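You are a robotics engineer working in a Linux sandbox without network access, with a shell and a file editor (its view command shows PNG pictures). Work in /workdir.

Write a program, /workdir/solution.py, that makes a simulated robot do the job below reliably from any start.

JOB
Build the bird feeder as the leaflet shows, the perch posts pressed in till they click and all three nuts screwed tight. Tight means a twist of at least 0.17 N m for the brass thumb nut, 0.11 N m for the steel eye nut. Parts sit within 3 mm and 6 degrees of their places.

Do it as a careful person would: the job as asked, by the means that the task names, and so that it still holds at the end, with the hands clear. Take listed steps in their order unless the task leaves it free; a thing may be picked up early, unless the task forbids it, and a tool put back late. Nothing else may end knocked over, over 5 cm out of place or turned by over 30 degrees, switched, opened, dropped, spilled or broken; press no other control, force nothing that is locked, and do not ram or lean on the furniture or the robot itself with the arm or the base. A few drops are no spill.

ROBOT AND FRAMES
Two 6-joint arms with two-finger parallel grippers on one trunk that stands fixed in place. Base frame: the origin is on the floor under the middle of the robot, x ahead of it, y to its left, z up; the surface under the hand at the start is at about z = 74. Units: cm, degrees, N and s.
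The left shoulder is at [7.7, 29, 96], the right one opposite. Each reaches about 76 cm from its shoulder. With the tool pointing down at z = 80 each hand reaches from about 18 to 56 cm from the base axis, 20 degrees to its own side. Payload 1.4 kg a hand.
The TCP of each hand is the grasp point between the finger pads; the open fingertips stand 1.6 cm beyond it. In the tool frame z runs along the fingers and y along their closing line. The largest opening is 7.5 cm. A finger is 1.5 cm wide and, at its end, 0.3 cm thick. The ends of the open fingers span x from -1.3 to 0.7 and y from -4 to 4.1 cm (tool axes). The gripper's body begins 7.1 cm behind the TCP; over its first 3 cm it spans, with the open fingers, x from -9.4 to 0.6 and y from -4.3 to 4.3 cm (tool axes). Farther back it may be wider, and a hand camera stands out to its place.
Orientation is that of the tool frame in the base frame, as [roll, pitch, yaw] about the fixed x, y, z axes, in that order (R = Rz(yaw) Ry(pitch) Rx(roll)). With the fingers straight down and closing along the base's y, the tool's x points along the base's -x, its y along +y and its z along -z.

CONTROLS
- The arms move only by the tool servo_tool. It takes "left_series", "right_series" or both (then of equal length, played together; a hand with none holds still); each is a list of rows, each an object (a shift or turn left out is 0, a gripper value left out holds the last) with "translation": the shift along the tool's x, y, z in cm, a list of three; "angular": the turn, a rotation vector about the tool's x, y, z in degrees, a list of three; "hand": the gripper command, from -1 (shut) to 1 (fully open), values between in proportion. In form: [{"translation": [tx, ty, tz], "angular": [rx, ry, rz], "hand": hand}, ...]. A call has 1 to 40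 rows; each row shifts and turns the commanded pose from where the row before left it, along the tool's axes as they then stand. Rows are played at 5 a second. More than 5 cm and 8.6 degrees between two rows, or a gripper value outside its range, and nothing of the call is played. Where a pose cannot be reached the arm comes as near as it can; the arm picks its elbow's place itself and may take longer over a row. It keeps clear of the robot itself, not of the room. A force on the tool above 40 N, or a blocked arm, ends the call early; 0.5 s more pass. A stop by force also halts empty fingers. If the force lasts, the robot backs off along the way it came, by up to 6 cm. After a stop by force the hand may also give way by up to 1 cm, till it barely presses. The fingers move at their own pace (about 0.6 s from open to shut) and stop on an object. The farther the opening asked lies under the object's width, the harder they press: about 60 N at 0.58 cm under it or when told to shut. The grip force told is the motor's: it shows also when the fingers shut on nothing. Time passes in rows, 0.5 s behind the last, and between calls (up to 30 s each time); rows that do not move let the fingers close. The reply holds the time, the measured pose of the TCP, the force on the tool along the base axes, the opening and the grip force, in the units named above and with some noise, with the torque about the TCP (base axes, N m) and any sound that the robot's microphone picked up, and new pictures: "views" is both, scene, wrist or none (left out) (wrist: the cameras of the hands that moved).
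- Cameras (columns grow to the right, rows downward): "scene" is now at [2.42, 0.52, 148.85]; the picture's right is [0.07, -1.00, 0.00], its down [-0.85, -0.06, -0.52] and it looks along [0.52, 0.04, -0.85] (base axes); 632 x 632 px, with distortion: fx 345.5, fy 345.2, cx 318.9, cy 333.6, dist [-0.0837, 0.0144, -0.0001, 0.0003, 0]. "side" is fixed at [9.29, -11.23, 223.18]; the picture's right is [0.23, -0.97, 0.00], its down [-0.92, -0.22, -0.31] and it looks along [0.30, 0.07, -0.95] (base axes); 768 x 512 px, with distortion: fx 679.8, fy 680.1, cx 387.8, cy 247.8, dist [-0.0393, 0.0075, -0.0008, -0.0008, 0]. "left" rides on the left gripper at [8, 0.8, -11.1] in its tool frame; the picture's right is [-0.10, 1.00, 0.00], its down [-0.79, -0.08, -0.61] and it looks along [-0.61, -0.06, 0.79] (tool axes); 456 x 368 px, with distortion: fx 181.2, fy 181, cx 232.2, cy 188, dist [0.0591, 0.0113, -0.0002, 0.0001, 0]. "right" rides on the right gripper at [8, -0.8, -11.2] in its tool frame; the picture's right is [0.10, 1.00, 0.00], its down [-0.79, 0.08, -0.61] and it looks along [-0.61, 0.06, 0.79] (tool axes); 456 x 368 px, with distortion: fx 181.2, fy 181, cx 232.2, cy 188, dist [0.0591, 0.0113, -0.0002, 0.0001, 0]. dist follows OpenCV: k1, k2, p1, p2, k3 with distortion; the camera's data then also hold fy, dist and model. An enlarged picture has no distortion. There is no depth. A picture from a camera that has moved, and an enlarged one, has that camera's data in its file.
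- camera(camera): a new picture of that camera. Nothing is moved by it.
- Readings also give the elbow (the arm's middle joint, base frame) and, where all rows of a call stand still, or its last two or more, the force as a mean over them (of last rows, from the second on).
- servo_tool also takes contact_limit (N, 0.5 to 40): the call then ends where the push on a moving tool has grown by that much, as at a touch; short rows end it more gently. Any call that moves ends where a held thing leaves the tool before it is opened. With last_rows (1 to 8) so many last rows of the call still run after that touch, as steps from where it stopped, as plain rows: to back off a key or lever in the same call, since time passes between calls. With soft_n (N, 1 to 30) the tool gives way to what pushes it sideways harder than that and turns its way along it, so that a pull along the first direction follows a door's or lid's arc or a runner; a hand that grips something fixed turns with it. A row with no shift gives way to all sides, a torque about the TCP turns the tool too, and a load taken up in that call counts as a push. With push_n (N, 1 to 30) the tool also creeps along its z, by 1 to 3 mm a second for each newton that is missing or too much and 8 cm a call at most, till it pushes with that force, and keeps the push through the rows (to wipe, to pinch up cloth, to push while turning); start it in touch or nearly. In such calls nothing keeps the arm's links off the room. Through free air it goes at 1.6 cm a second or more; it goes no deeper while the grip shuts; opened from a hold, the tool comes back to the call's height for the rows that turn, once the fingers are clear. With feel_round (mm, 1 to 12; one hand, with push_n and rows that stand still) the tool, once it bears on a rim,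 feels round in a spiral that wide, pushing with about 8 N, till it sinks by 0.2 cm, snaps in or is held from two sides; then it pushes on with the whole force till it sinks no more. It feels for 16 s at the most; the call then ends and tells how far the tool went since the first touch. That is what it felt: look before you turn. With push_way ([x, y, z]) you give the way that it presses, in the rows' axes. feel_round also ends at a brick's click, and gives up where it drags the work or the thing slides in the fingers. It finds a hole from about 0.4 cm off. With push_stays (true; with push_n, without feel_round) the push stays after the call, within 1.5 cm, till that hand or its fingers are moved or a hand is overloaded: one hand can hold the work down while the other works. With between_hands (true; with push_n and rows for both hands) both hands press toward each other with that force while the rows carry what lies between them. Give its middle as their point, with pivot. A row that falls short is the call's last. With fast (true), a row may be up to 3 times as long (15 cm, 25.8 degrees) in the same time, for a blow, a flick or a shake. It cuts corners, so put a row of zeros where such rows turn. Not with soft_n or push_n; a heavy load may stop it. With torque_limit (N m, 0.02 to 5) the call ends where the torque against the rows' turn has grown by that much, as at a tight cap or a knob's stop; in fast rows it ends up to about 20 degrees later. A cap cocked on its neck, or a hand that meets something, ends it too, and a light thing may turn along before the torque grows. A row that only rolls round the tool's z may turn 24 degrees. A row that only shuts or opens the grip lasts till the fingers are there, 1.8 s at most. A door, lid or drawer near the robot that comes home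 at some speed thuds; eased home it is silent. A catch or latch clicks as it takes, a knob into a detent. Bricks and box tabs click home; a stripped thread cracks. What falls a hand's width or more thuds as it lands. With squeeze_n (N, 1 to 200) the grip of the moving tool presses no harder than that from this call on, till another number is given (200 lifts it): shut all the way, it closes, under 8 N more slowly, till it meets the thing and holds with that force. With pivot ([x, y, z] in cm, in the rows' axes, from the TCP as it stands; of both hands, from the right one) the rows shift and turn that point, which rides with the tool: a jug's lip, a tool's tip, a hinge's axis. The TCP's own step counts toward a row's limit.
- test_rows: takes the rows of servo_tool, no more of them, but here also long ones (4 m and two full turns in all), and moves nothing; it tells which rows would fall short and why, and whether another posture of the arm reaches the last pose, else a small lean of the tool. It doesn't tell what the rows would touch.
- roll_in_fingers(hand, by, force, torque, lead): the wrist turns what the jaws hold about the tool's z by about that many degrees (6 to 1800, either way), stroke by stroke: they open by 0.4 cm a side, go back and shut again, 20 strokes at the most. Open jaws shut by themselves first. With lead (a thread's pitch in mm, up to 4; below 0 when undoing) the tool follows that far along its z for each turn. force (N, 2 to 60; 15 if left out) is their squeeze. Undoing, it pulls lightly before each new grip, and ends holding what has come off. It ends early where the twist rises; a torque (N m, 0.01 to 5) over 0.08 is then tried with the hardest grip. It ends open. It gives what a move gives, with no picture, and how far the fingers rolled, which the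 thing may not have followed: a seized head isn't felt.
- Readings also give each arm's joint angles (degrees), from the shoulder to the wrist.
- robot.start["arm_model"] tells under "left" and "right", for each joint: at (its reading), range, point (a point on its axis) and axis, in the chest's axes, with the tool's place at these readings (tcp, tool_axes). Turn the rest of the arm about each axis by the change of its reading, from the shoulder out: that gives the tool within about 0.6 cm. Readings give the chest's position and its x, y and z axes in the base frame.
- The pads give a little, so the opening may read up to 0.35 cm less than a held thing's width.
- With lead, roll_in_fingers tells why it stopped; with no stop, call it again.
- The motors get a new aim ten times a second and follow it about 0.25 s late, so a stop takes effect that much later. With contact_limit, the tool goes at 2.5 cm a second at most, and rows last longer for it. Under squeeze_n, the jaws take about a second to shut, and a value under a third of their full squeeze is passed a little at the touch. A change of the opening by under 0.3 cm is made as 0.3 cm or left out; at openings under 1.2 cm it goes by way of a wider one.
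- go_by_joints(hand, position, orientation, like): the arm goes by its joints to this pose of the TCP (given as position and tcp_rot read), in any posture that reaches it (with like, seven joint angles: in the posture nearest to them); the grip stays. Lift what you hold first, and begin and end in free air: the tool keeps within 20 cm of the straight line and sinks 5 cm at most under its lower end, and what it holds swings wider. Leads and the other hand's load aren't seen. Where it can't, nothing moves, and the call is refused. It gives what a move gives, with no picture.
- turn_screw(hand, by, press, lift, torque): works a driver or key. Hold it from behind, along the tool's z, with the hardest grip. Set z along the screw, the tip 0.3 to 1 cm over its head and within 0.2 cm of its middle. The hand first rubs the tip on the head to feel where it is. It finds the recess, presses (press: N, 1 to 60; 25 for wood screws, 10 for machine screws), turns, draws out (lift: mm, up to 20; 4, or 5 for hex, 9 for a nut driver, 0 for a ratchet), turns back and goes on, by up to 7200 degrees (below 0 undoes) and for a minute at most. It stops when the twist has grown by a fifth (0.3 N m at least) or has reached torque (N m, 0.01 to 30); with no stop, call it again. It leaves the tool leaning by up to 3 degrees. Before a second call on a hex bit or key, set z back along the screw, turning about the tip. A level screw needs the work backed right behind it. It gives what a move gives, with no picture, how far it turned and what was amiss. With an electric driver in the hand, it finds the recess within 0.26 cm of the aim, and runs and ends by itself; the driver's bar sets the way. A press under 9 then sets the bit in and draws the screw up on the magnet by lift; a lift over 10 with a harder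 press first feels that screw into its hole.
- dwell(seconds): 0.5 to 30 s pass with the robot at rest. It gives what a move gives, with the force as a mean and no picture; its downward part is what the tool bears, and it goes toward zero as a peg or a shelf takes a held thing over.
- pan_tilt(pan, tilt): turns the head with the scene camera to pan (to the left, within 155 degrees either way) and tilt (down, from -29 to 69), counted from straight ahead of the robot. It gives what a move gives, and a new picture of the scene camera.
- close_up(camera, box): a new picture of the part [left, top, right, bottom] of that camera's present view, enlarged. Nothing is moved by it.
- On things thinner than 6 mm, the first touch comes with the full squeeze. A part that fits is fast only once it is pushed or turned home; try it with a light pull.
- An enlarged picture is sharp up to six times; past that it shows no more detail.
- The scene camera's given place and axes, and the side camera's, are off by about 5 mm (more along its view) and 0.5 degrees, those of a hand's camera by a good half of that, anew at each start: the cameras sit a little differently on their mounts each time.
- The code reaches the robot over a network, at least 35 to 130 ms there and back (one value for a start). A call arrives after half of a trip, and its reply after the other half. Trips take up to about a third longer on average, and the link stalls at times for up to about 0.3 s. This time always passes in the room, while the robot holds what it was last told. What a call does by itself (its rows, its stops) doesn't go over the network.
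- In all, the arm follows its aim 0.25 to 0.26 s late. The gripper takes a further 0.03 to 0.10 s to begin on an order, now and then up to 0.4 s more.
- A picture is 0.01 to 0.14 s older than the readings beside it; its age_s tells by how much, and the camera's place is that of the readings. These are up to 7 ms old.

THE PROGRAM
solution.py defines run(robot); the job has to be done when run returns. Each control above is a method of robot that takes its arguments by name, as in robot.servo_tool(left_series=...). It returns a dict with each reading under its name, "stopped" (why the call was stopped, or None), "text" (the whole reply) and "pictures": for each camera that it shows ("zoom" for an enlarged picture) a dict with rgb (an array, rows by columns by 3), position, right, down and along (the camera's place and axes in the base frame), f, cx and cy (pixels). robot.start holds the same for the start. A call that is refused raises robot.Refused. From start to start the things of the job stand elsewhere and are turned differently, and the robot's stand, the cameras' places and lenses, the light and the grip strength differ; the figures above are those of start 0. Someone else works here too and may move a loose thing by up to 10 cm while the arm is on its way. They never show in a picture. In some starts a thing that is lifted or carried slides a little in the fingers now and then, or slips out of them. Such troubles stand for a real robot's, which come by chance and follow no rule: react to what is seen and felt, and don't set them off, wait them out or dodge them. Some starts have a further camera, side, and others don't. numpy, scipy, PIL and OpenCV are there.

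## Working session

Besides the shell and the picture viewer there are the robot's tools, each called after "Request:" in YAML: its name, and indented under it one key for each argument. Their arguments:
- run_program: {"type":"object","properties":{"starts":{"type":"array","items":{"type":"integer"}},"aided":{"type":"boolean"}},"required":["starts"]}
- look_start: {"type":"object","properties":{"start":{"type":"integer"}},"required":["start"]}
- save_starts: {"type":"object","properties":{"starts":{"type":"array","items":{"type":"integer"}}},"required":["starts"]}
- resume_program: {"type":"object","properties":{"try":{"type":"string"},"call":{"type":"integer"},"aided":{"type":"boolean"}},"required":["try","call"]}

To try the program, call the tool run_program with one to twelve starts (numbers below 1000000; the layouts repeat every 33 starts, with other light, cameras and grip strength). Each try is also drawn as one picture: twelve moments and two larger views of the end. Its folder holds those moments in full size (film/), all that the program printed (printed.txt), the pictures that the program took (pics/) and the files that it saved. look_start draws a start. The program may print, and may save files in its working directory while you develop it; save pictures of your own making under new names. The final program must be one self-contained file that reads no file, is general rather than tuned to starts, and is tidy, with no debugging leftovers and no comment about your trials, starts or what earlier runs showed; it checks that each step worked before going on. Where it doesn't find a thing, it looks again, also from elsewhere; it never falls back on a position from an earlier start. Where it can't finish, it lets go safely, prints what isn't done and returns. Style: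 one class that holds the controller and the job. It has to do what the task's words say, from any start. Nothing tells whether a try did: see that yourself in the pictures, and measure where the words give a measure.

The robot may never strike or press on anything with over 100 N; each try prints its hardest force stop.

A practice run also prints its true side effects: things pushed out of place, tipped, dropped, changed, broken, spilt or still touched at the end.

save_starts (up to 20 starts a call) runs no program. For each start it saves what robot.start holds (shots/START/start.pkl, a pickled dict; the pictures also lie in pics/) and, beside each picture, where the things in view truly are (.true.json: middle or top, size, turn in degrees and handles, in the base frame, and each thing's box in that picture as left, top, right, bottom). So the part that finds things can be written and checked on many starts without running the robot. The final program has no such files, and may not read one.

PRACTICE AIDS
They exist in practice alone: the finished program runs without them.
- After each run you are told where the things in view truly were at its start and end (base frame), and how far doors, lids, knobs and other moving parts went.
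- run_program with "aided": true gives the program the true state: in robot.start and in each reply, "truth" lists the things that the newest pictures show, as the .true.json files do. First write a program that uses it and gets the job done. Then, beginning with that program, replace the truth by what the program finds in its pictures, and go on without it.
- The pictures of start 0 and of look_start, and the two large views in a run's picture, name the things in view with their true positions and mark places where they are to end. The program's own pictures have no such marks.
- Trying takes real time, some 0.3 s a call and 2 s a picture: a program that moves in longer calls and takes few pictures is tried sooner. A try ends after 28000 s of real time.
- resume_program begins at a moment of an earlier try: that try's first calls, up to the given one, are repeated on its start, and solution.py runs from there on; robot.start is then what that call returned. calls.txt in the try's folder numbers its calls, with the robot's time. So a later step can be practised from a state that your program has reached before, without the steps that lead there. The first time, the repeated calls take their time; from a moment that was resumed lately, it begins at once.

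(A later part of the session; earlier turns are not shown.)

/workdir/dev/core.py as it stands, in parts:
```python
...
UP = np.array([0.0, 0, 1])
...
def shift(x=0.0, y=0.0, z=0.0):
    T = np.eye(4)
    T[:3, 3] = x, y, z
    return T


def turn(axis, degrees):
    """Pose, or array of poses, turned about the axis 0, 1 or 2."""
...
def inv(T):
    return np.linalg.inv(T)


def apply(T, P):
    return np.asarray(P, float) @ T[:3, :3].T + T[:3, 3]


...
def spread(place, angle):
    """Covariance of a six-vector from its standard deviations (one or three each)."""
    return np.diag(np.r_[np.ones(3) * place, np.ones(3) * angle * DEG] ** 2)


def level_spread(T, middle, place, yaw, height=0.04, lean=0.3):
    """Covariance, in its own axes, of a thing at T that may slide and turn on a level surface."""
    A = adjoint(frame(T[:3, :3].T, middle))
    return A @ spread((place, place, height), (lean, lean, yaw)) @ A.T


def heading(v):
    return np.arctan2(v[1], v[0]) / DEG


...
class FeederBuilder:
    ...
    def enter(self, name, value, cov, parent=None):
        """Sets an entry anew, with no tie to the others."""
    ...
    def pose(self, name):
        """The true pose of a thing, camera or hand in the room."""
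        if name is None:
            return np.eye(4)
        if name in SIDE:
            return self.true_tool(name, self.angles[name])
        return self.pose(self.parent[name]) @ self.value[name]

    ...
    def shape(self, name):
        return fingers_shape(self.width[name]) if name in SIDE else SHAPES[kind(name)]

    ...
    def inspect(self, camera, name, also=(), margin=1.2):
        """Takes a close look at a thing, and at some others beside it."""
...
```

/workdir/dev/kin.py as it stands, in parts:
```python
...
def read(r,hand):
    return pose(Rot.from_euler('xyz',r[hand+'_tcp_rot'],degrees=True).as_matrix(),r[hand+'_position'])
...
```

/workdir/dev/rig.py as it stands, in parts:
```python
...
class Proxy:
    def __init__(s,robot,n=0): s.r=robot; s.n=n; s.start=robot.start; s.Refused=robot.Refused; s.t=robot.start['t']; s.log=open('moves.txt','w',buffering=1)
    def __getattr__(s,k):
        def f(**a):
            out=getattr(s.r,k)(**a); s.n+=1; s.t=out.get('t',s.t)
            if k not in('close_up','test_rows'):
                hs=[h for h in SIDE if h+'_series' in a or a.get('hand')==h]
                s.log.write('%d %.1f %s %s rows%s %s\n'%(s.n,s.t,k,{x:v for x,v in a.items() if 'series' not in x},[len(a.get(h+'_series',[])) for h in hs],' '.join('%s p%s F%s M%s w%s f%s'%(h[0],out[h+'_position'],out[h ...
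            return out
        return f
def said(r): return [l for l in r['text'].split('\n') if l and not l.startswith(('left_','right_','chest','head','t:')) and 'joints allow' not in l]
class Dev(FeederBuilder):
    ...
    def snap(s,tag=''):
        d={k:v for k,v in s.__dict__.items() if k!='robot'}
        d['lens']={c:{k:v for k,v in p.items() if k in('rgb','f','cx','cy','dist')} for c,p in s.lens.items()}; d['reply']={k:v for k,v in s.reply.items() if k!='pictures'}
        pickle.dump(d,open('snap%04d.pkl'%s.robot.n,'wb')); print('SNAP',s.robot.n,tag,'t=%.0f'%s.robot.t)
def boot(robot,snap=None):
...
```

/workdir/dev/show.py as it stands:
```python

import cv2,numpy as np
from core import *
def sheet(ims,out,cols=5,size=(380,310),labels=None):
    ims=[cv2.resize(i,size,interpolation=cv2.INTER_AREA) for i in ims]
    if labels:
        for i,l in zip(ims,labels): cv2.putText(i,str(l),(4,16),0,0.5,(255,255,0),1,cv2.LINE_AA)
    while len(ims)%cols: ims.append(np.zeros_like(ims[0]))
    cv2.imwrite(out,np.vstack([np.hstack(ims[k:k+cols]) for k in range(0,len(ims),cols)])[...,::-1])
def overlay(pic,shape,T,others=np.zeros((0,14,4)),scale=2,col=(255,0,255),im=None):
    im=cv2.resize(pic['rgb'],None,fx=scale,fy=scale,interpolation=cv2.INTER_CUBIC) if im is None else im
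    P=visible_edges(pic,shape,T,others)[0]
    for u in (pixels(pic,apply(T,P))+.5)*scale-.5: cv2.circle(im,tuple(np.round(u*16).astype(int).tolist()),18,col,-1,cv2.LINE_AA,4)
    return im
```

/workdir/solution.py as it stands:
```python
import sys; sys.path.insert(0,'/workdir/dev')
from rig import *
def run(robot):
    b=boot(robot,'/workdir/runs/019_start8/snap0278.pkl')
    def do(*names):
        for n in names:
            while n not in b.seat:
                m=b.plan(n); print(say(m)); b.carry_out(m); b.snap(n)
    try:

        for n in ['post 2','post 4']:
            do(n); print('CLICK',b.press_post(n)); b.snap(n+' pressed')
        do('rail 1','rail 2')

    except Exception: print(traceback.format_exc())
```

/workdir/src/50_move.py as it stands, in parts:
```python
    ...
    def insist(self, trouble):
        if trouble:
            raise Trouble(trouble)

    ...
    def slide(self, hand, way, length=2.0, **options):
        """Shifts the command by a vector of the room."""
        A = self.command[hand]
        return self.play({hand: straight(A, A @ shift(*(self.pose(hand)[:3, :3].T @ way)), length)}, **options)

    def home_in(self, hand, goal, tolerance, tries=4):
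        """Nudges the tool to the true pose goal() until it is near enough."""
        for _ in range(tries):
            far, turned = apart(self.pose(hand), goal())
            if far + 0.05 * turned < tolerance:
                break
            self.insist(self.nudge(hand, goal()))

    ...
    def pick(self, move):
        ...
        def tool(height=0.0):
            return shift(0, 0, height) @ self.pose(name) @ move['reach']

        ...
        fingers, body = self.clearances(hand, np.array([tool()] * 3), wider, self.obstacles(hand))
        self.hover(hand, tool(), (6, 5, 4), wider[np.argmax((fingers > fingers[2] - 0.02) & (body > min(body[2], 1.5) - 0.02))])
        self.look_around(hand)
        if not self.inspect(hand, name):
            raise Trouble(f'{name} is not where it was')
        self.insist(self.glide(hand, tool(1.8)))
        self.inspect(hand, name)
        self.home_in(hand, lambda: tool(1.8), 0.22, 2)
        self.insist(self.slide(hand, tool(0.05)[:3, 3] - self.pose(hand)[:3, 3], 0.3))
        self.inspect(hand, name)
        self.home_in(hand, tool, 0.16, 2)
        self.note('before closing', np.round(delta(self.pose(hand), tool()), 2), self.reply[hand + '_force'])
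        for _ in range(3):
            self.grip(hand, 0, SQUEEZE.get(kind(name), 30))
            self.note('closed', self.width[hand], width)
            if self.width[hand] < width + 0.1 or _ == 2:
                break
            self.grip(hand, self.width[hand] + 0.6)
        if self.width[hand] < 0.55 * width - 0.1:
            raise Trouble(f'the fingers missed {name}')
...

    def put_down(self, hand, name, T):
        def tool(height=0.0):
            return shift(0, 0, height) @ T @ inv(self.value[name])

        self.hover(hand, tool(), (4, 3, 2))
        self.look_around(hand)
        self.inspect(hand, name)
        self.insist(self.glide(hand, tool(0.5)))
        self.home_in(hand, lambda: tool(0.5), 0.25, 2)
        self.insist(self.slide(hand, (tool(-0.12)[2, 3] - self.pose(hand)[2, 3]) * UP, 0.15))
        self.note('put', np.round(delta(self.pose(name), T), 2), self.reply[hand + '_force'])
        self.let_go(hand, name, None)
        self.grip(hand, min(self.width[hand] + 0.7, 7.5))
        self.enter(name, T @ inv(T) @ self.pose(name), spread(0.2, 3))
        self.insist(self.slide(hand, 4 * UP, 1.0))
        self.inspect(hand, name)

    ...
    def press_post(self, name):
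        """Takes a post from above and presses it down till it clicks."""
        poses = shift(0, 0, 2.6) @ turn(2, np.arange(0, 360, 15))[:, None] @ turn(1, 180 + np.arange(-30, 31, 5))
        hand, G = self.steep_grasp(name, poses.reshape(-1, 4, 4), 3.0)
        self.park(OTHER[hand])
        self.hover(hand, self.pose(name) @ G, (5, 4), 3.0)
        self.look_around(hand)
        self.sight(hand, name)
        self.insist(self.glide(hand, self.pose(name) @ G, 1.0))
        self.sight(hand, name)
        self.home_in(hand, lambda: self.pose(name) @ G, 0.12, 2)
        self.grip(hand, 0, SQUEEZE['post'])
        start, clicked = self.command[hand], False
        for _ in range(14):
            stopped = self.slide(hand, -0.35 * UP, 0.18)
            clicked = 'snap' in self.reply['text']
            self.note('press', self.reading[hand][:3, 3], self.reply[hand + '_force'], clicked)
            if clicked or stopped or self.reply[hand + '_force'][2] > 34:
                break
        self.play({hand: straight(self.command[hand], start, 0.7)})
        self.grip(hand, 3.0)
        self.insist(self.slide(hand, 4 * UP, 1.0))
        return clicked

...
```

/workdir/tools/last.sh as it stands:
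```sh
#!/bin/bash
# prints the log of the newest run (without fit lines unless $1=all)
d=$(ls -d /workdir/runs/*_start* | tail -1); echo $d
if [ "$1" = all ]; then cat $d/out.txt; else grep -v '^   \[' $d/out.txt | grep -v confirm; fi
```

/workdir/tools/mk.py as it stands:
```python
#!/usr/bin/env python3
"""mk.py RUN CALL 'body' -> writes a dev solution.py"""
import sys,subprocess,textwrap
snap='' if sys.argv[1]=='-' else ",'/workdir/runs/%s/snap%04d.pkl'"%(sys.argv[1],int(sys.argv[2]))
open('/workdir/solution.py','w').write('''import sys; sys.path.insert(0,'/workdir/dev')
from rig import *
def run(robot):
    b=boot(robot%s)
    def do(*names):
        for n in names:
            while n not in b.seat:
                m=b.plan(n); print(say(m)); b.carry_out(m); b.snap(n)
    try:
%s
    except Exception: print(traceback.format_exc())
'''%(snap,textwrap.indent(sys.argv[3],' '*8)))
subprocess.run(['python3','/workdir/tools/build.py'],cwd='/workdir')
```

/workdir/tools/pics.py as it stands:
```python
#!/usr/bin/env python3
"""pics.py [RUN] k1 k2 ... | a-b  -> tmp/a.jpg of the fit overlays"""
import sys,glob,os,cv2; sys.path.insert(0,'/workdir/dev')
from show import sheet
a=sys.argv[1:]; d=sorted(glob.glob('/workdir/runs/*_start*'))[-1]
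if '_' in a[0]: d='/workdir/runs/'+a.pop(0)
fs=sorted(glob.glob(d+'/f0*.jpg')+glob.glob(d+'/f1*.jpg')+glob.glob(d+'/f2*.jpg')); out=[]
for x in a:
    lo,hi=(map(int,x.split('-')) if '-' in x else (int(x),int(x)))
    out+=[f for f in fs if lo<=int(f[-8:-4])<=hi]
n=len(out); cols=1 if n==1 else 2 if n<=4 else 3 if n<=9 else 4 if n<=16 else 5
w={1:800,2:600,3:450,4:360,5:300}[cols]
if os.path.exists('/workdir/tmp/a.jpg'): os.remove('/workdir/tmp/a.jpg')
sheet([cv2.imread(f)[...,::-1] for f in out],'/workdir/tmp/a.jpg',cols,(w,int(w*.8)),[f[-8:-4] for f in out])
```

```bash
cd /workdir && tools/last.sh
```

```text
/workdir/runs/020_start8
MOVE post 2 left table cost 10.4 w4.0 tilt 45 slant 0 to [44.   39.98 74.8 ] grasp at [0.71 1.06 2.03]
#289 328s before closing [-0.04 -0.07  0.02 -0.   -0.    0.  ] [-2.2, 0.3, 0.5]
#290 329s closed 3.94 4.05
#292 331s in hand [ 0.18 -0.06  0.27 -2.65  0.05  4.83]
SNAP 292  t=331
#298 342s put [ 0.38 -0.22 -0.15  0.01  0.    0.02] [-0.7, 0.5, 3.5]
SNAP 302 post 2 t=345
MOVE post 2 left fit cost 5.9 w1.6 tilt 50 slant 0 to [50.89 13.21 74.97] grasp at [0.   1.09 2.43]
#313 362s before closing [-0.14 -0.03  0.2   0.01 -0.    0.01] [0.5, 2.5, 8.4]
#314 363s closed 1.46 1.59
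#316 365s in hand [ 0.11 -0.   -0.38 -0.79  0.84  0.94]
SNAP 316  t=365
#325 378s aimed 0 [-0.01  0.04  1.08]
#326 379s pushed [0.01 0.14 0.24] [-0.2, -0.8, 1.3]
#327 379s seen [0.11 0.24 0.28]
#330 382s left at [0.02 0.1  0.06]
SNAP 330 post 2 t=382
#340 392s press [51.02 12.98 77.45] [-1.9, 0.0, 1.9] False
#341 392s press [51.01 12.95 77.37] [-0.2, 1.0, 7.0] False
#342 394s press [50.95 12.87 77.27] [2.1, 1.3, 10.7] False
#343 394s press [50.95 12.87 77.21] [-1.7, 2.0, 13.6] False
#344 395s press [50.92 12.87 77.15] [0.6, 1.4, 18.6] False
#345 396s press [50.9  12.86 77.06] [1.0, 2.6, 23.2] False
#346 397s press [50.83 12.85 76.98] [-0.8, 4.6, 24.8] False
#347 398s press [50.69 12.9  76.87] [-0.6, 4.8, 29.1] False
#348 399s press [50.56 12.92 76.54] [-1.0, 4.7, 28.2] False
#349 400s press [50.48 12.96 76.36] [-0.2, 3.9, 29.7] False
#350 401s press [50.45 12.92 76.29] [-1.4, 5.8, 36.6] False
CLICK False
SNAP 353 post 2 pressed t=406
MOVE post 4 right table cost 9.7 w1.6 tilt 0 slant 15 to [ 30.69 -24.9   74.8 ] grasp at [0.   1.05 1.65]
#364 431s before closing [-0.05  0.01  0.03 -0.    0.   -0.  ] [-0.1, 0.2, 0.9]
#365 432s closed 1.46 1.59
#367 434s in hand [ 0.09 -0.   -0.35 -0.01  0.11  0.1 ]
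SNAP 367  t=434
#374 449s put [-0.04 -0.01  0.02 -0.   -0.   -0.  ] [-1.8, -0.3, 4.3]
SNAP 378 post 4 t=452
MOVE post 4 right fit cost 5.7 w1.6 tilt 50 slant 0 to [50.36 -6.86 74.99] grasp at [0.   1.09 2.43]
#389 462s before closing [-0.34 -0.06  0.32  0.   -0.02  0.  ] [-5.9, 2.7, 24.4]
#390 463s closed 1.46 1.59
#392 464s in hand [ 0.03  0.01 -0.37  0.55  1.26 -0.7 ]
SNAP 392  t=464
#403 476s aimed 0 [-0.08 -0.01  0.98]
#404 477s pushed [-0.19  0.11  0.4 ] [-0.5, -0.9, 1.3]
#405 477s seen [-0.09  0.17  0.41]
#406 478s lowered [-0.02  0.17  0.1 ] [0.9, 0.3, 1.4]
#409 481s left at [-0.04  0.11  0.04]
SNAP 409 post 4 t=481
#418 491s press [50.9  -6.92 77.49] [1.2, 1.0, 6.5] False
#419 492s press [50.88 -6.93 77.43] [2.8, 1.9, 10.2] False
#420 492s press [50.86 -6.92 77.38] [0.8, -0.2, 13.2] False
#421 494s press [50.83 -6.93 77.28] [-1.2, -0.4, 15.8] False
#422 494s press [50.8  -6.94 77.21] [-0.2, -0.1, 21.0] False
#423 495s press [50.79 -6.96 77.12] [-1.6, -0.8, 25.3] False
#424 496s press [50.69 -7.03 77.02] [-1.9, 0.1, 26.6] False
#425 497s press [50.59 -7.06 76.82] [-4.0, -1.4, 28.8] False
#426 498s press [50.54 -7.13 76.53] [-4.6, -0.2, 29.5] False
#427 499s press [50.44 -7.14 76.37] [-2.3, -0.2, 33.0] False
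#428 500s press [50.46 -7.18 76.28] [-5.0, -1.6, 37.9] False
CLICK False
SNAP 431 post 4 pressed t=504
MOVE rail 1 left fit cost 1.5 w1.8 tilt 0 slant 0 to [34.21  3.52 77.85] grasp at [-0.1   0.    1.85]
#442 525s before closing [-0.09 -0.05  0.06 -0.01 -0.   -0.  ] [0.2, 0.2, 0.4]
#443 527s closed 1.73 1.8
#445 529s in hand [-0.13  0.02  0.09 -0.13  0.34 -0.01]
SNAP 445  t=529
#460 539s aimed 0 [ 0.03  0.06  1.64  0.03 -0.03  1.64]
#461 541s pushed [-0.07 -0.04  0.73 -0.07 -0.13  0.73] [-0.1, -0.2, 0.5]
#464 541s seen [ 0.03  0.04  0.83  0.03 -0.02  0.74]
#465 542s lowered [-0.04 -0.09  0.12 -0.04 -0.16  0.11] [1.0, -0.8, 1.6]
#470 545s left at [ 0.03  0.02  0.16  0.03 -0.03  0.05]
SNAP 470 rail 1 t=545
MOVE rail 2 left fit cost 1.9 w1.8 tilt 10 slant 0 to [50.67  3.08 77.76] grasp at [-2.82  0.    1.81]
#478 553s before closing [-0.03 -0.09  0.03  0.   -0.   -0.  ] [-0.8, 0.9, 0.1]
#479 555s closed 1.72 1.8
#481 556s in hand [ 0.04  0.01  0.02 -0.09  0.22  0.06]
SNAP 481  t=556
#497 578s aimed 0 [0.01 0.05 1.6  0.01 0.04 1.66]
#498 580s pushed [-0.09 -0.03  0.59 -0.09 -0.01  0.62] [-1.4, 1.1, -0.2]
#501 580s seen [0.09 0.03 0.65 0.09 0.03 0.6 ]
#502 581s lowered [ 0.02 -0.    0.2   0.02  0.    0.22] [1.1, -0.7, 0.4]
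#507 584s left at [0.07 0.05 0.25 0.07 0.04 0.14]
SNAP 507 rail 2 t=584
```

```bash
cd /workdir && grep -n -B1 heard runs/020_start8/moves.txt runs/019_start8/moves.txt | cut -c1-220; ls -l --time-style=full-iso solution.py dev/core.py runs/020_start8/snap* runs/020_start8/film.png | awk '{print $7,$9}'; sed -n '/^32[5-9] /p;/^40[3-8] /p;/^33[89] /p;/^41[67] /p' runs/020_start8/moves.txt | cut -c1-200; grep -n "post" runs/020_start8/out.txt | head -0
```

```text
runs/019_start8/moves.txt-35-205 231.7 servo_tool {} rows[2] r p[34.44, -6.23, 77.45] F[-1.3, 2.0, 17.6] M[0.15, 0.05, 0.04] w1.45 f55.2
runs/019_start8/moves.txt:36:    heard: snap
--
runs/019_start8/moves.txt-78-275 303.5 servo_tool {} rows[2] l p[34.63, 13.47, 77.38] F[-1.8, -1.1, 12.7] M[-0.13, 0.05, -0.04] w1.46 f54.7
runs/019_start8/moves.txt:79:    heard: snap
20:23:48.344996427 dev/core.py
00:00:00.000000000 runs/020_start8/film.png
20:29:03.210518272 runs/020_start8/snap0292.pkl
20:29:42.319322359 runs/020_start8/snap0302.pkl
20:30:30.269805121 runs/020_start8/snap0316.pkl
20:31:30.187103624 runs/020_start8/snap0330.pkl
20:32:35.139792181 runs/020_start8/snap0353.pkl
20:33:33.431647613 runs/020_start8/snap0367.pkl
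20:34:24.234492214 runs/020_start8/snap0378.pkl
20:34:52.465436372 runs/020_start8/snap0392.pkl
20:35:45.382013484 runs/020_start8/snap0409.pkl
20:36:45.715306757 runs/020_start8/snap0431.pkl
20:37:39.745790349 runs/020_start8/snap0445.pkl
20:38:50.487630792 runs/020_start8/snap0470.pkl
20:39:18.930506302 runs/020_start8/snap0481.pkl
20:40:47.014861741 runs/020_start8/snap0507.pkl
20:23:26.002226264 solution.py
325 377.9 servo_tool {} rows[1] l p[49.95, 13.77, 78.74] F[0.0, 0.9, 0.3] M[-0.04, -0.02, 0.01] w1.46 f55.7
326 379.4 servo_tool {} rows[5] l p[50.04, 13.75, 77.89] F[-0.2, -0.8, 1.3] M[0.03, 0.02, 0.0] w1.46 f55.0
328 380.6 servo_tool {} rows[1] l p[49.96, 13.82, 77.83] F[0.8, -0.5, 0.4] M[0.01, 0.0, -0.02] w1.97 f0.0
329 381.9 servo_tool {} rows[4] l p[50.04, 13.83, 81.58] F[0.2, 0.4, -0.4] M[-0.07, -0.05, -0.02] w1.97 f0.1
338 389.6 servo_tool {} rows[1] l p[51.0, 13.0, 77.55] F[0.4, 0.1, -1.1] M[0.02, -0.01, -0.01] w2.98 f0.1
339 390.6 servo_tool {'squeeze_n': 50} rows[1] l p[51.06, 13.0, 77.61] F[-1.7, 0.2, 0.0] M[0.01, 0.01, 0.0] w1.46 f55.0
403 475.7 servo_tool {} rows[1] r p[49.89, -7.74, 78.43] F[-1.3, -0.3, -0.6] M[0.01, 0.01, 0.02] w1.46 f54.9
404 477.3 servo_tool {} rows[5] r p[50.01, -7.64, 77.84] F[-0.5, -0.9, 1.3] M[0.02, -0.03, 0.01] w1.46 f55.2
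406 478.2 servo_tool {} rows[1] r p[49.98, -7.7, 77.53] F[0.9, 0.3, 1.4] M[0.01, -0.03, 0.03] w1.46 f55.4
407 479.2 servo_tool {} rows[1] r p[49.87, -7.75, 77.42] F[-0.9, 0.0, 0.7] M[0.0, 0.01, -0.01] w1.97 f0.1
408 480.6 servo_tool {} rows[4] r p[49.78, -7.52, 81.15] F[0.2, 0.2, -0.7] M[0.01, -0.03, 0.0] w1.97 f0.1
416 488.6 servo_tool {} rows[1] r p[50.94, -6.87, 77.61] F[-1.3, -0.2, 0.1] M[-0.01, 0.03, -0.02] w2.98 f0.0
417 489.6 servo_tool {'squeeze_n': 50} rows[1] r p[50.93, -6.9, 77.57] F[1.4, 1.5, 1.3] M[-0.02, 0.02, -0.03] w1.46 f55.0
```

```bash
cd /workdir && python3 - <<'EOF'
p='/workdir/dev/rig.py'; s=open(p).read()
s=s.replace("s.log=open('moves.txt','w',buffering=1)","s.log=open('moves.txt','w',buffering=1); s.w={}; s.w0=time.time()")
s=s.replace("out=getattr(s.r,k)(**a); s.n+=1;","w=time.time(); out=getattr(s.r,k)(**a); w=time.time()-w; s.w[k]=s.w.get(k,0)+w; s.n+=1;")
s=s.replace("s.log.write('%d %.1f %s %s rows%s %s\\n'%(s.n,s.t,k,","s.log.write('%d %.1f (%.1f) %s %s rows%s %s\\n'%(s.n,s.t,w,k,")
s=s.replace("print('SNAP',s.robot.n,tag,'t=%.0f'%s.robot.t)","print('SNAP',s.robot.n,tag,'t=%.0f wall %.0f cpu %.0f'%(s.robot.t,time.time()-s.robot.w0,time.process_time()),{k:int(v) for k,v in s.robot.w.items()})")
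s=s.replace("and 'joints allow' not in l]","and 'joints allow' not in l and 'stops so far' not in l]")
open(p,'w').write(s)
p='/workdir/src/50_move.py'; s=open(p).read()
s=s.replace("poses = shift(0, 0, 2.6) @","poses = shift(0, 0, 3.1) @")
s=s.replace("        self.enter(name, T @ inv(T) @ self.pose(name), spread(0.2, 3))\n","        self.lay(name, T, self.pose(name))\n")
s=s.replace('''    def put_down(self''','''    def lay(self, name, rest, near):
        """Tells the filter that a thing lies on the table as in the pose `rest`, close to another pose."""
        middle, R = self.shape(name)['middle'], near[:3, :3] @ rest[:3, :3].T
        T = turn(2, heading((R[0, 0] + R[1, 1], R[1, 0] - R[0, 1]))) @ rest
        T[:2, 3] += (apply(near, middle) - apply(T, middle))[:2]
        self.enter(name, T, level_spread(T, middle, 0.4, 6))

    def put_down(self''')
s=s.replace('''        self.insist(self.slide(hand, tool(0.05)[:3, 3] - self.pose(hand)[:3, 3], 0.3))
        self.inspect(hand, name)
        self.home_in(hand, tool, 0.16, 2)
''','''        free = self.reply[hand + '_force'][2]
        self.insist(self.slide(hand, tool(0.08)[:3, 3] - self.pose(hand)[:3, 3], 0.3))
        self.inspect(hand, name)
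        for _ in range(2):
            if self.reply[hand + '_force'][2] > free + 5:
                self.insist(self.slide(hand, 0.25 * UP))
                break
            self.home_in(hand, tool, 0.18, 1)
''')
open(p,'w').write(s)
EOF
tools/mk.py 020_start8 409 "
for n in ['post 4','post 2']:
    print('CLICK',b.press_post(n)); b.snap(n+' pressed')
do('rail 1','rail 2','cup 1','cup 2','end 1','end 2','pane 1','pane 2')
"; (top -b -d 20 -n 60 -w 120 | grep -E "^top|python|%Cpu|PID" > tmp/top.txt &)
```

```text
(no output)
```

Request:
resume_program:
  try: "020_start8"
  call: 409

```text
start 8: the program ran to its end; ended at 886 s after 381 calls; force stops 0; side effects: none; picture: runs/021_start8/film.png
truly, at the start (base frame, cm): feeder floor middle [42.5, 3.3, 82.5], turned -92.0 degrees; seed wedge middle [28.0, 10.3, 75.8], turned -86.0 degrees; steel seed pan middle [28.4, -21.2, 74.9], turned -83.0 degrees; blue water cup middle [62.6, -37.9, 75.5], turned -53.0 degrees; perch rail middle [33.9, 35.2, 74.5], turned -88.0 degrees; hopper end middle [51.8, -17.8, 80.8], turned -91.0 degrees; clear hopper pane middle [48.9, -28.4, 78.4], turned -91.0 degrees; steel seed pan middle [47.9, -48.7, 74.9], turned -139.0 degrees; blue water cup middle [35.8, -30.5, 75.5], turned 6.0 degrees; perch rail middle [38.7, 34.5, 74.5], turned -90.0 degrees; hopper end middle [51.5, -39.0, 80.8], turned 89.0 degrees; clear hopper pane middle [54.5, -28.5, 78.4], turned -91.0 degrees; green feeder roof middle [53.0, 30.3, 76.7], turned -171.0 degrees; hanger bar middle [26.4, 31.6, 74.8], turned -103.0 degrees; green perch post middle [29.8, -36.0, 74.8], turned 13.0 degrees; green perch post middle [28.0, -1.5, 74.8], turned 91.0 degrees
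truly, at the end (base frame, cm): feeder floor middle [42.5, 3.1, 82.5], turned -92.0 degrees; seed wedge middle [42.6, 3.1, 76.8], turned -91.0 degrees; steel seed pan middle [47.5, 3.0, 75.9], turned -92.0 degrees; blue water cup middle [42.8, 14.9, 76.5], turned 127.0 degrees; perch rail middle [50.8, 2.8, 78.3], turned -92.0 degrees; hopper end middle [42.8, 10.5, 81.2], turned -92.0 degrees; clear hopper pane middle [46.0, 3.0, 81.8], turned -92.0 degrees; steel seed pan middle [37.5, 3.2, 75.9], turned -92.0 degrees; blue water cup middle [42.1, -8.6, 76.5], turned -145.0 degrees; perch rail middle [34.4, 3.3, 78.3], turned 88.0 degrees; hopper end middle [42.4, -4.3, 81.2], turned 88.0 degrees; clear hopper pane middle [39.1, 3.6, 84.4], turned -90.0 degrees; green feeder roof middle [53.0, 30.3, 76.7], turned -171.0 degrees; hanger bar middle [26.4, 31.6, 74.8], turned -103.0 degrees; green perch post middle [34.6, 13.3, 77.1], turned -100.0 degrees; green perch post middle [34.0, -6.6, 77.1], turned 100.0 degrees
```

```bash
cd /workdir && tools/last.sh; sed -n '60,80p' tmp/top.txt
```

```text
/workdir/runs/021_start8
#419 495s press [50.97 -6.75 77.95] [2.9, 0.6, 6.2] False
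#420 496s press [50.93 -6.72 77.83] [-3.2, -1.0, 7.5] False
#421 497s press [50.94 -6.74 77.78] [-2.7, -0.7, 11.5] False
#422 498s press [50.91 -6.77 77.63] [-1.1, 0.1, 16.0] True
CLICK True
SNAP 425 post 4 pressed t=502 wall 54 cpu 5 {'test_rows': 4, 'servo_tool': 41, 'close_up': 3}
#436 532s press [51.05 12.99 78.07] [0.6, -0.8, 2.8] False
#437 533s press [51.01 12.94 78.02] [1.2, 0.1, 6.7] False
#438 534s press [50.99 12.9  77.93] [1.9, 0.6, 12.4] False
#439 535s press [50.94 12.9  77.77] [1.6, 1.4, 16.1] True
CLICK True
SNAP 442 post 2 pressed t=539 wall 135 cpu 16 {'test_rows': 22, 'servo_tool': 89, 'close_up': 6}
MOVE rail 1 left fit cost 1.5 w1.8 tilt 0 slant 0 to [34.24  3.59 77.85] grasp at [-0.1   0.    1.85]
#451 549s before closing [-0.11 -0.09  0.05 -0.   -0.   -0.  ] [-0.2, 0.0, 0.9]
#452 551s closed 1.73 1.8
#454 553s in hand [-0.1   0.02  0.02 -0.15  0.27  0.23]
SNAP 454  t=553 wall 165 cpu 21 {'test_rows': 27, 'servo_tool': 105, 'close_up': 11}
#471 566s aimed 0 [-0.03 -0.01  1.54 -0.03  0.04  1.55]
#472 567s pushed [-0.09 -0.12  0.79 -0.09 -0.07  0.72] [-1.0, 0.9, 0.0]
#475 567s seen [-0.08  0.03  0.84 -0.08  0.07  0.7 ]
#476 569s lowered [-0.21 -0.03  0.26 -0.21  0.06  0.2 ] [-0.3, -1.1, 0.5]
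#481 572s left at [0.01 0.03 0.18 0.01 0.06 0.1 ]
SNAP 481 rail 1 t=572 wall 228 cpu 23 {'test_rows': 28, 'servo_tool': 141, 'close_up': 34}
MOVE rail 2 left fit cost 1.9 w1.8 tilt 10 slant 0 to [50.65  3.08 77.76] grasp at [-2.82  0.    1.81]
#490 579s before closing [ 0.05 -0.06  0.11 -0.   -0.   -0.  ] [-0.4, 0.1, -0.5]
#491 581s closed 1.72 1.8
#493 582s in hand [-0.1   0.01 -0.03 -0.03  0.01  0.07]
SNAP 493  t=582 wall 251 cpu 24 {'test_rows': 29, 'servo_tool': 157, 'close_up': 39}
#509 597s aimed 0 [ 0.03 -0.06  1.64  0.03 -0.02  1.63]
#510 598s pushed [-0.02 -0.05  0.58 -0.02 -0.01  0.61] [3.1, -1.8, -0.7]
#513 598s seen [0.04 0.02 0.32 0.03 0.03 0.76]
#514 600s lowered [-0.07 -0.1  -0.02 -0.07 -0.1   0.51] [2.7, -1.0, 1.1]
#519 602s left at [0.03 0.07 0.16 0.03 0.07 0.05]
SNAP 519 rail 2 t=602 wall 317 cpu 32 {'test_rows': 37, 'servo_tool': 183, 'close_up': 64}
MOVE cup 1 right fit cost 0.9 w4.8 tilt 5 slant 0 to [42.03 -8.5  75.05] grasp at [ 0.04 -0.14  2.84]
#530 626s before closing [ 0.09 -0.08 -0.03 -0.   -0.    0.01] [0.1, 0.5, 0.2]
#531 628s closed 4.69 4.82
#533 630s in hand [-0.06  0.01  0.08  0.03  0.15 -0.01]
SNAP 533  t=630 wall 367 cpu 39 {'test_rows': 43, 'servo_tool': 211, 'close_up': 71}
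#542 638s aimed 0 [-0.   -0.06  1.04]
#543 639s pushed [-0.06  0.    0.2 ] [0.2, -1.1, 0.4]
#544 639s seen [0.01 0.02 0.2 ]
#547 642s left at [-0.07 -0.   -0.03]
SNAP 547 cup 1 t=642 wall 407 cpu 40 {'test_rows': 44, 'servo_tool': 239, 'close_up': 81}
MOVE cup 2 right table cost 1.3 w4.8 tilt 30 slant 0 to [28.  6. 74.] grasp at [-0.16 -0.09  2.47]
#556 657s before closing [ 0.09  0.1   0.02 -0.    0.   -0.  ] [-4.6, 0.7, 0.3]
#557 659s closed 4.71 4.82
#559 660s in hand [-0.17  0.   -0.06  0.05 -0.25 -0.03]
SNAP 559  t=660 wall 444 cpu 49 {'test_rows': 53, 'servo_tool': 253, 'close_up': 87}
#567 683s put [ 0.14 -0.07  0.01 -0.   -0.01 -0.  ] [-0.5, -0.6, 3.3]
SNAP 571 cup 2 t=686 wall 532 cpu 55 {'test_rows': 71, 'servo_tool': 311, 'close_up': 92}
MOVE cup 2 left fit cost 0.2 w4.8 tilt 0 slant 0 to [42.77 15.14 75.03] grasp at [0.05 0.09 2.55]
#583 706s before closing [-0.12  0.05 -0.02 -0.    0.   -0.  ] [0.7, -0.4, -1.0]
#584 708s closed 4.69 4.82
#586 709s in hand [-0.02  0.01  0.03  0.36  0.11 -0.01]
SNAP 586  t=709 wall 588 cpu 57 {'test_rows': 74, 'servo_tool': 356, 'close_up': 99}
#595 718s aimed 0 [-0.05  0.05  1.06]
#596 720s pushed [-0.05  0.08  0.24] [0.7, -0.1, 0.8]
#597 720s seen [ 0.09 -0.05  0.33]
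#600 723s left at [ 0.1  -0.02 -0.  ]
SNAP 600 cup 2 t=723 wall 640 cpu 58 {'test_rows': 77, 'servo_tool': 395, 'close_up': 108}
MOVE end 1 right fit cost 5.0 w1.8 tilt 50 slant 0 to [42.61 10.71 75.03] grasp at [-0.   -2.82 10.05]
#611 736s before closing [ 0.07  0.01  0.07 -0.   -0.    0.  ] [-0.3, 0.2, 0.4]
#612 738s closed 1.77 1.79
#614 740s in hand [-0.01  0.03 -0.06 -0.27 -0.12 -0.47]
SNAP 614  t=740 wall 679 cpu 59 {'test_rows': 79, 'servo_tool': 425, 'close_up': 115}
#625 747s aimed 0 [-0.09  0.03 16.38 -0.05  0.03 16.38]
#626 749s pushed [ 0.03  0.16 15.27  0.08  0.16 15.29] [0.7, 2.5, 0.9]
#627 749s seen [ 0.04  0.09 15.33  0.09  0.09 15.33]
#628 751s lowered [ 0.17  0.27 12.4   0.25  0.27 12.4 ] [-1.0, 1.8, -0.7]
#630 753s lowered [0.03 0.25 9.31 0.03 0.25 9.32] [0.7, 3.1, -0.1]
#632 755s lowered [ 0.    0.25  6.75 -0.11  0.25  6.8 ] [-0.8, 2.2, 1.2]
#634 758s lowered [-0.08  0.34  3.99 -0.27  0.33  4.06] [-1.3, 3.3, 2.7]
#636 760s lowered [-0.06  0.2   1.34 -0.37  0.2   1.45] [-1.4, 4.2, 4.7]
#638 761s lowered [ 0.12  0.05  1.03 -0.2   0.05  1.04] [-1.2, 3.9, 4.3]
#644 764s aimed 0 [ 0.09 -0.14  0.86  0.09 -0.14  0.8 ]
#645 766s pushed [ 0.11 -0.06  0.42  0.12 -0.06  0.41] [0.0, 1.7, 0.8]
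#646 766s seen [ 0.11 -0.14  0.48  0.12 -0.14  0.44]
#647 766s lowered [ 0.15 -0.11  0.17  0.14 -0.11  0.14] [-1.7, 2.7, 2.0]
#650 769s left at [ 0.18 -0.12  0.04  0.23 -0.12 -0.02]
SNAP 650 end 1 t=769 wall 766 cpu 61 {'test_rows': 80, 'servo_tool': 493, 'close_up': 131}
MOVE end 2 right fit cost 1.7 w1.8 tilt 25 slant 0 to [42.26 -4.14 75.04] grasp at [ 0.    2.78 10.14]
#660 778s before closing [-0.08  0.   -0.01 -0.   -0.    0.  ] [0.4, -0.3, 1.0]
#661 780s closed 1.77 1.79
#663 781s in hand [-0.07  0.02  0.09 -0.29  0.41 -0.07]
SNAP 663  t=781 wall 787 cpu 61 {'test_rows': 81, 'servo_tool': 506, 'close_up': 137}
#674 789s aimed 0 [ 0.08 -0.1  16.21  0.09 -0.1  16.23]
#675 791s pushed [ 0.07  0.03 15.26  0.06  0.03 15.29] [2.4, 3.1, 0.3]
#676 791s seen [ 0.02 -0.03 15.28  0.02 -0.03 15.31]
#677 793s lowered [ 0.12 -0.06 12.31  0.11 -0.06 12.34] [0.6, 0.9, 0.3]
#679 795s lowered [ 0.14 -0.03  9.45  0.13 -0.03  9.47] [1.2, 1.3, -0.2]
#681 797s lowered [-0.01 -0.07  6.49  0.04 -0.07  6.56] [0.8, 2.9, 0.6]
#683 799s lowered [-0.11 -0.01  3.65  0.07 -0.    3.66] [-0.3, 2.3, 2.5]
#685 801s lowered [-0.2   0.    1.02 -0.03  0.01  1.09] [-2.0, 2.8, 1.3]
#691 805s aimed 0 [ 0.07 -0.06  1.02  0.01 -0.06  1.08]
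#692 806s pushed [ 0.12 -0.01  0.24  0.03 -0.01  0.29] [-0.6, 1.5, -0.3]
#693 806s seen [ 0.13 -0.46  0.23  0.06 -0.46  0.46]
#696 809s left at [ 0.14 -0.27  0.25  0.12 -0.27  0.24]
SNAP 696 end 2 t=809 wall 859 cpu 64 {'test_rows': 81, 'servo_tool': 561, 'close_up': 152}
MOVE pane 1 right fit cost 0.7 w0.3 tilt 15 slant 0 to [39.08  3.33 78.05] grasp at [ 2.65 -0.    6.97]
#704 822s before closing [ 0.06 -0.05  0.13 -0.   -0.   -0.  ] [0.6, 0.3, 0.5]
#705 825s closed 0.24 0.3
#707 826s in hand [-0.08 -0.   -0.07 -0.38 -0.01  0.27]
SNAP 707  t=826 wall 887 cpu 70 {'test_rows': 86, 'servo_tool': 572, 'close_up': 157}
#724 844s aimed 0 [-0.01 -0.04  8.37 -0.01 -0.06  8.4 ]
#725 845s pushed [-0.07 -0.05  7.56 -0.07 -0.06  7.48] [-2.3, -2.0, 1.1]
#728 845s seen [ 1.53 -0.4   5.57  1.4   0.56  7.19]
#729 848s lowered [ 2.28 -0.9   2.74  2.13  0.08  4.51] [-1.4, -3.5, 6.7]
#733 850s lowered [-0.97 -0.73  1.47 -1.07  0.2   0.07] [-0.6, -3.2, 5.0]
#737 851s lowered [-0.98 -0.65  0.93 -1.09  0.27 -0.49] [-2.1, -2.7, 3.4]
#742 854s left at [-0.55 -0.09 -2.62 -0.56  0.43 -2.97]
SNAP 742 pane 1 t=854 wall 968 cpu 80 {'test_rows': 96, 'servo_tool': 606, 'close_up': 184}
MOVE pane 2 right fit cost 3.1 w0.3 tilt 35 slant 0 to [45.78  3.08 78.02] grasp at [ 0.2  -0.    6.91]
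#752 862s before closing [-0.09  0.05 -0.09  0.    0.   -0.  ] [-1.8, 0.8, 0.0]
#753 864s closed 0.24 0.3
#755 865s in hand [-0.05 -0.02  0.13  0.07 -0.03  0.28]
SNAP 755  t=865 wall 984 cpu 81 {'test_rows': 96, 'servo_tool': 617, 'close_up': 188}
#772 875s aimed 0 [-0.01  0.09  8.26 -0.01  0.1   8.24]
#773 876s pushed [0.03 0.07 7.59 0.03 0.08 7.55] [-0.1, 0.4, 0.2]
#776 876s seen [0.   0.08 7.58 0.   0.1  7.55]
#777 879s lowered [0.12 0.16 4.64 0.12 0.17 4.57] [-3.7, -1.2, -0.3]
#781 882s lowered [0.05 0.09 1.64 0.05 0.08 1.57] [0.1, 0.2, 0.3]
#785 883s lowered [0.07 0.12 0.24 0.07 0.11 0.17] [0.2, 0.7, 0.2]
#790 886s left at [ 0.01  0.14  0.17  0.01  0.18 -0.12]
SNAP 790 pane 2 t=886 wall 1049 cpu 84 {'test_rows': 96, 'servo_tool': 651, 'close_up': 216}
  439 root      20   0   53788  40984   5608 S   0.3   1.0   0:31.39 python3.13
 4373 agent     20   0   18280  14352   8636 S   0.0   0.4   0:00.04 python3.13
 4376 agent     20   0  397280  84340  45500 S   0.0   2.1   0:00.65 python3.13
top - 20:45:46 up  2:39,  0 users,  load average: 0.00, 0.02, 0.06
%Cpu(s):  0.2 us,  0.1 sy,  0.0 ni, 99.4 id,  0.0 wa,  0.0 hi,  0.0 si,  0.3 st 
  PID USER      PR  NI    VIRT    RES    SHR S  %CPU  %MEM     TIME+ COMMAND
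  439 root      20   0   53788  40984   5608 S   0.4   1.0   0:31.47 python3.13
 4376 agent     20   0  397280  84340  45500 S   0.1   2.1   0:00.67 python3.13
 4373 agent     20   0   18280  14352   8636 S   0.0   0.4   0:00.04 python3.13
top - 20:46:06 up  2:39,  0 users,  load average: 0.08, 0.04, 0.06
%Cpu(s):  0.2 us,  0.2 sy,  0.0 ni, 99.1 id,  0.0 wa,  0.0 hi,  0.0 si,  0.5 st 
  PID USER      PR  NI    VIRT    RES    SHR S  %CPU  %MEM     TIME+ COMMAND
  439 root      20   0   53788  40984   5608 S   0.4   1.0   0:31.55 python3.13
 4376 agent     20   0  397280  84340  45500 S   0.0   2.1   0:00.68 python3.13
 4373 agent     20   0   18280  14352   8636 S   0.0   0.4   0:00.04 python3.13
top - 20:46:26 up  2:40,  0 users,  load average: 0.06, 0.03, 0.06
%Cpu(s):  0.2 us,  0.2 sy,  0.0 ni, 98.8 id,  0.0 wa,  0.0 hi,  0.0 si,  0.8 st 
  PID USER      PR  NI    VIRT    RES    SHR S  %CPU  %MEM     TIME+ COMMAND
  439 root      20   0   53788  40984   5608 S   0.3   1.0   0:31.62 python3.13
 4376 agent     20   0  397280  84340  45500 S   0.0   2.1   0:00.69 python3.13
 4373 agent     20   0   18280  14352   8636 S   0.0   0.4   0:00.04 python3.13
```

```bash
cd /workdir && tools/last.sh all | awk '/SNAP 707/,/SNAP 742/' | cut -c1-150
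```

```text
SNAP 707  t=826 wall 887 cpu 70 {'test_rows': 86, 'servo_tool': 572, 'close_up': 157}
   [491] right floor s0.69 n130 part0.22 moved0.36 odd8
   [492] right roof s0.83 n276 part0.80 moved0.15 odd2
   [493] right bar s0.49 n204 part0.85 moved0.18 odd4
   [494] right floor s0.69 n115 part0.20 moved0.21 odd6
   [495] right pane 1 s0.47 n76 part0.52 moved0.07 odd1
   [496] right floor s0.91 n22 part0.04 moved0.03 odd1
   [497] right pane 1 s0.54 n16 part0.11 moved0.07 odd1
   [498] right floor s0.78 n83 part0.14 moved0.28 odd15
   [499] right pane 1 s0.39 n39 part0.27 moved0.06 odd3
   [500] scene floor s0.77 n266 part0.42 moved0.03 odd0
   [501] scene pane 1 s0.92 n99 part0.52 moved0.49 odd2
   [502] scene floor s0.76 n221 part0.35 moved0.03 odd1
   [503] scene pane 1 s0.92 n73 part0.38 moved0.00 odd0
   [504] scene floor s0.77 n198 part0.31 moved0.02 odd1
   [505] scene pane 1 s0.94 n66 part0.35 moved0.01 odd0
   [506] right floor s0.66 n81 part0.14 moved0.09 odd2
   [507] right pane 1 s0.48 n72 part0.50 moved0.56 odd8
   [508] right floor s0.93 n14 part0.02 moved0.03 odd1
   [509] right pane 1 s0.61 n19 part0.13 moved0.13 odd2
   [510] right floor s0.72 n67 part0.12 moved0.18 odd9
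   [511] right pane 1 s0.42 n35 part0.24 moved0.27 odd6
#724 844s aimed 0 [-0.01 -0.04  8.37 -0.01 -0.06  8.4 ]
#725 845s pushed [-0.07 -0.05  7.56 -0.07 -0.06  7.48] [-2.3, -2.0, 1.1]
   [512] right floor s0.68 n71 part0.12 moved0.17 odd5
   [513] right pane 1 s0.69 n71 part0.49 moved0.78 odd52
   [514] right floor s0.84 n11 part0.02 moved0.05 odd2
   [515] right pane 1 s0.39 n22 part0.15 moved0.51 odd2
   [516] right floor s0.73 n26 part0.04 moved0.17 odd5
   [517] right pane 1 s0.46 n34 part0.23 moved0.64 odd5
#728 845s seen [ 1.53 -0.4   5.57  1.4   0.56  7.19]
#729 848s lowered [ 2.28 -0.9   2.74  2.13  0.08  4.51] [-1.4, -3.5, 6.7]
   [518] right floor s0.70 n66 part0.12 moved0.22 odd10
   [519] right pane 1 s0.45 n42 part0.29 moved1.89 odd16
   [520] right floor s0.00 n6 part0.00 moved0.00 odd0
   [521] right pane 1 s0.40 n27 part0.19 moved0.29 odd3
   [522] right floor s0.00 n4 part0.00 moved0.00 odd0
   [523] right pane 1 s0.00 n0 part0.00 moved0.00 odd0
#733 850s lowered [-0.97 -0.73  1.47 -1.07  0.2   0.07] [-0.6, -3.2, 5.0]
   [524] right floor s0.72 n23 part0.04 moved0.11 odd3
   [525] right pane 1 s0.51 n13 part0.09 moved0.64 odd5
   [526] right floor s0.00 n1 part0.00 moved0.00 odd0
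   [527] right pane 1 s0.51 n10 part0.07 moved0.43 odd2
   [528] right floor s0.00 n4 part0.00 moved0.00 odd0
   [529] right pane 1 s0.00 n0 part0.00 moved0.00 odd0
#737 851s lowered [-0.98 -0.65  0.93 -1.09  0.27 -0.49] [-2.1, -2.7, 3.4]
   [530] right floor s0.77 n35 part0.06 moved0.24 odd6
   [531] right pane 1 s0.57 n72 part0.50 moved1.96 odd5
   [532] right floor s0.00 n6 part0.00 moved0.00 odd0
   [533] right pane 1 s0.60 n54 part0.37 moved2.44 odd49
   [534] right floor s0.00 n2 part0.00 moved0.00 odd0
   [535] right pane 1 s0.00 n0 part0.00 moved0.00 odd0
#742 854s left at [-0.55 -0.09 -2.62 -0.56  0.43 -2.97]
SNAP 742 pane 1 t=854 wall 968 cpu 80 {'test_rows': 96, 'servo_tool': 606, 'close_up': 184}
```

```bash
cd /workdir && tools/pics.py 494 500 506 510 512 516 518 524 530; cp tmp/a.jpg tmp/b.jpg; ls runs/021_start8/film
```

```text
00_305s.png
01_339s.png
02_376s.png
03_396s.png
04_445s.png
05_496s.png
06_559s.png
07_623s.png
08_694s.png
09_732s.png
10_816s.png
11_886s.png
```

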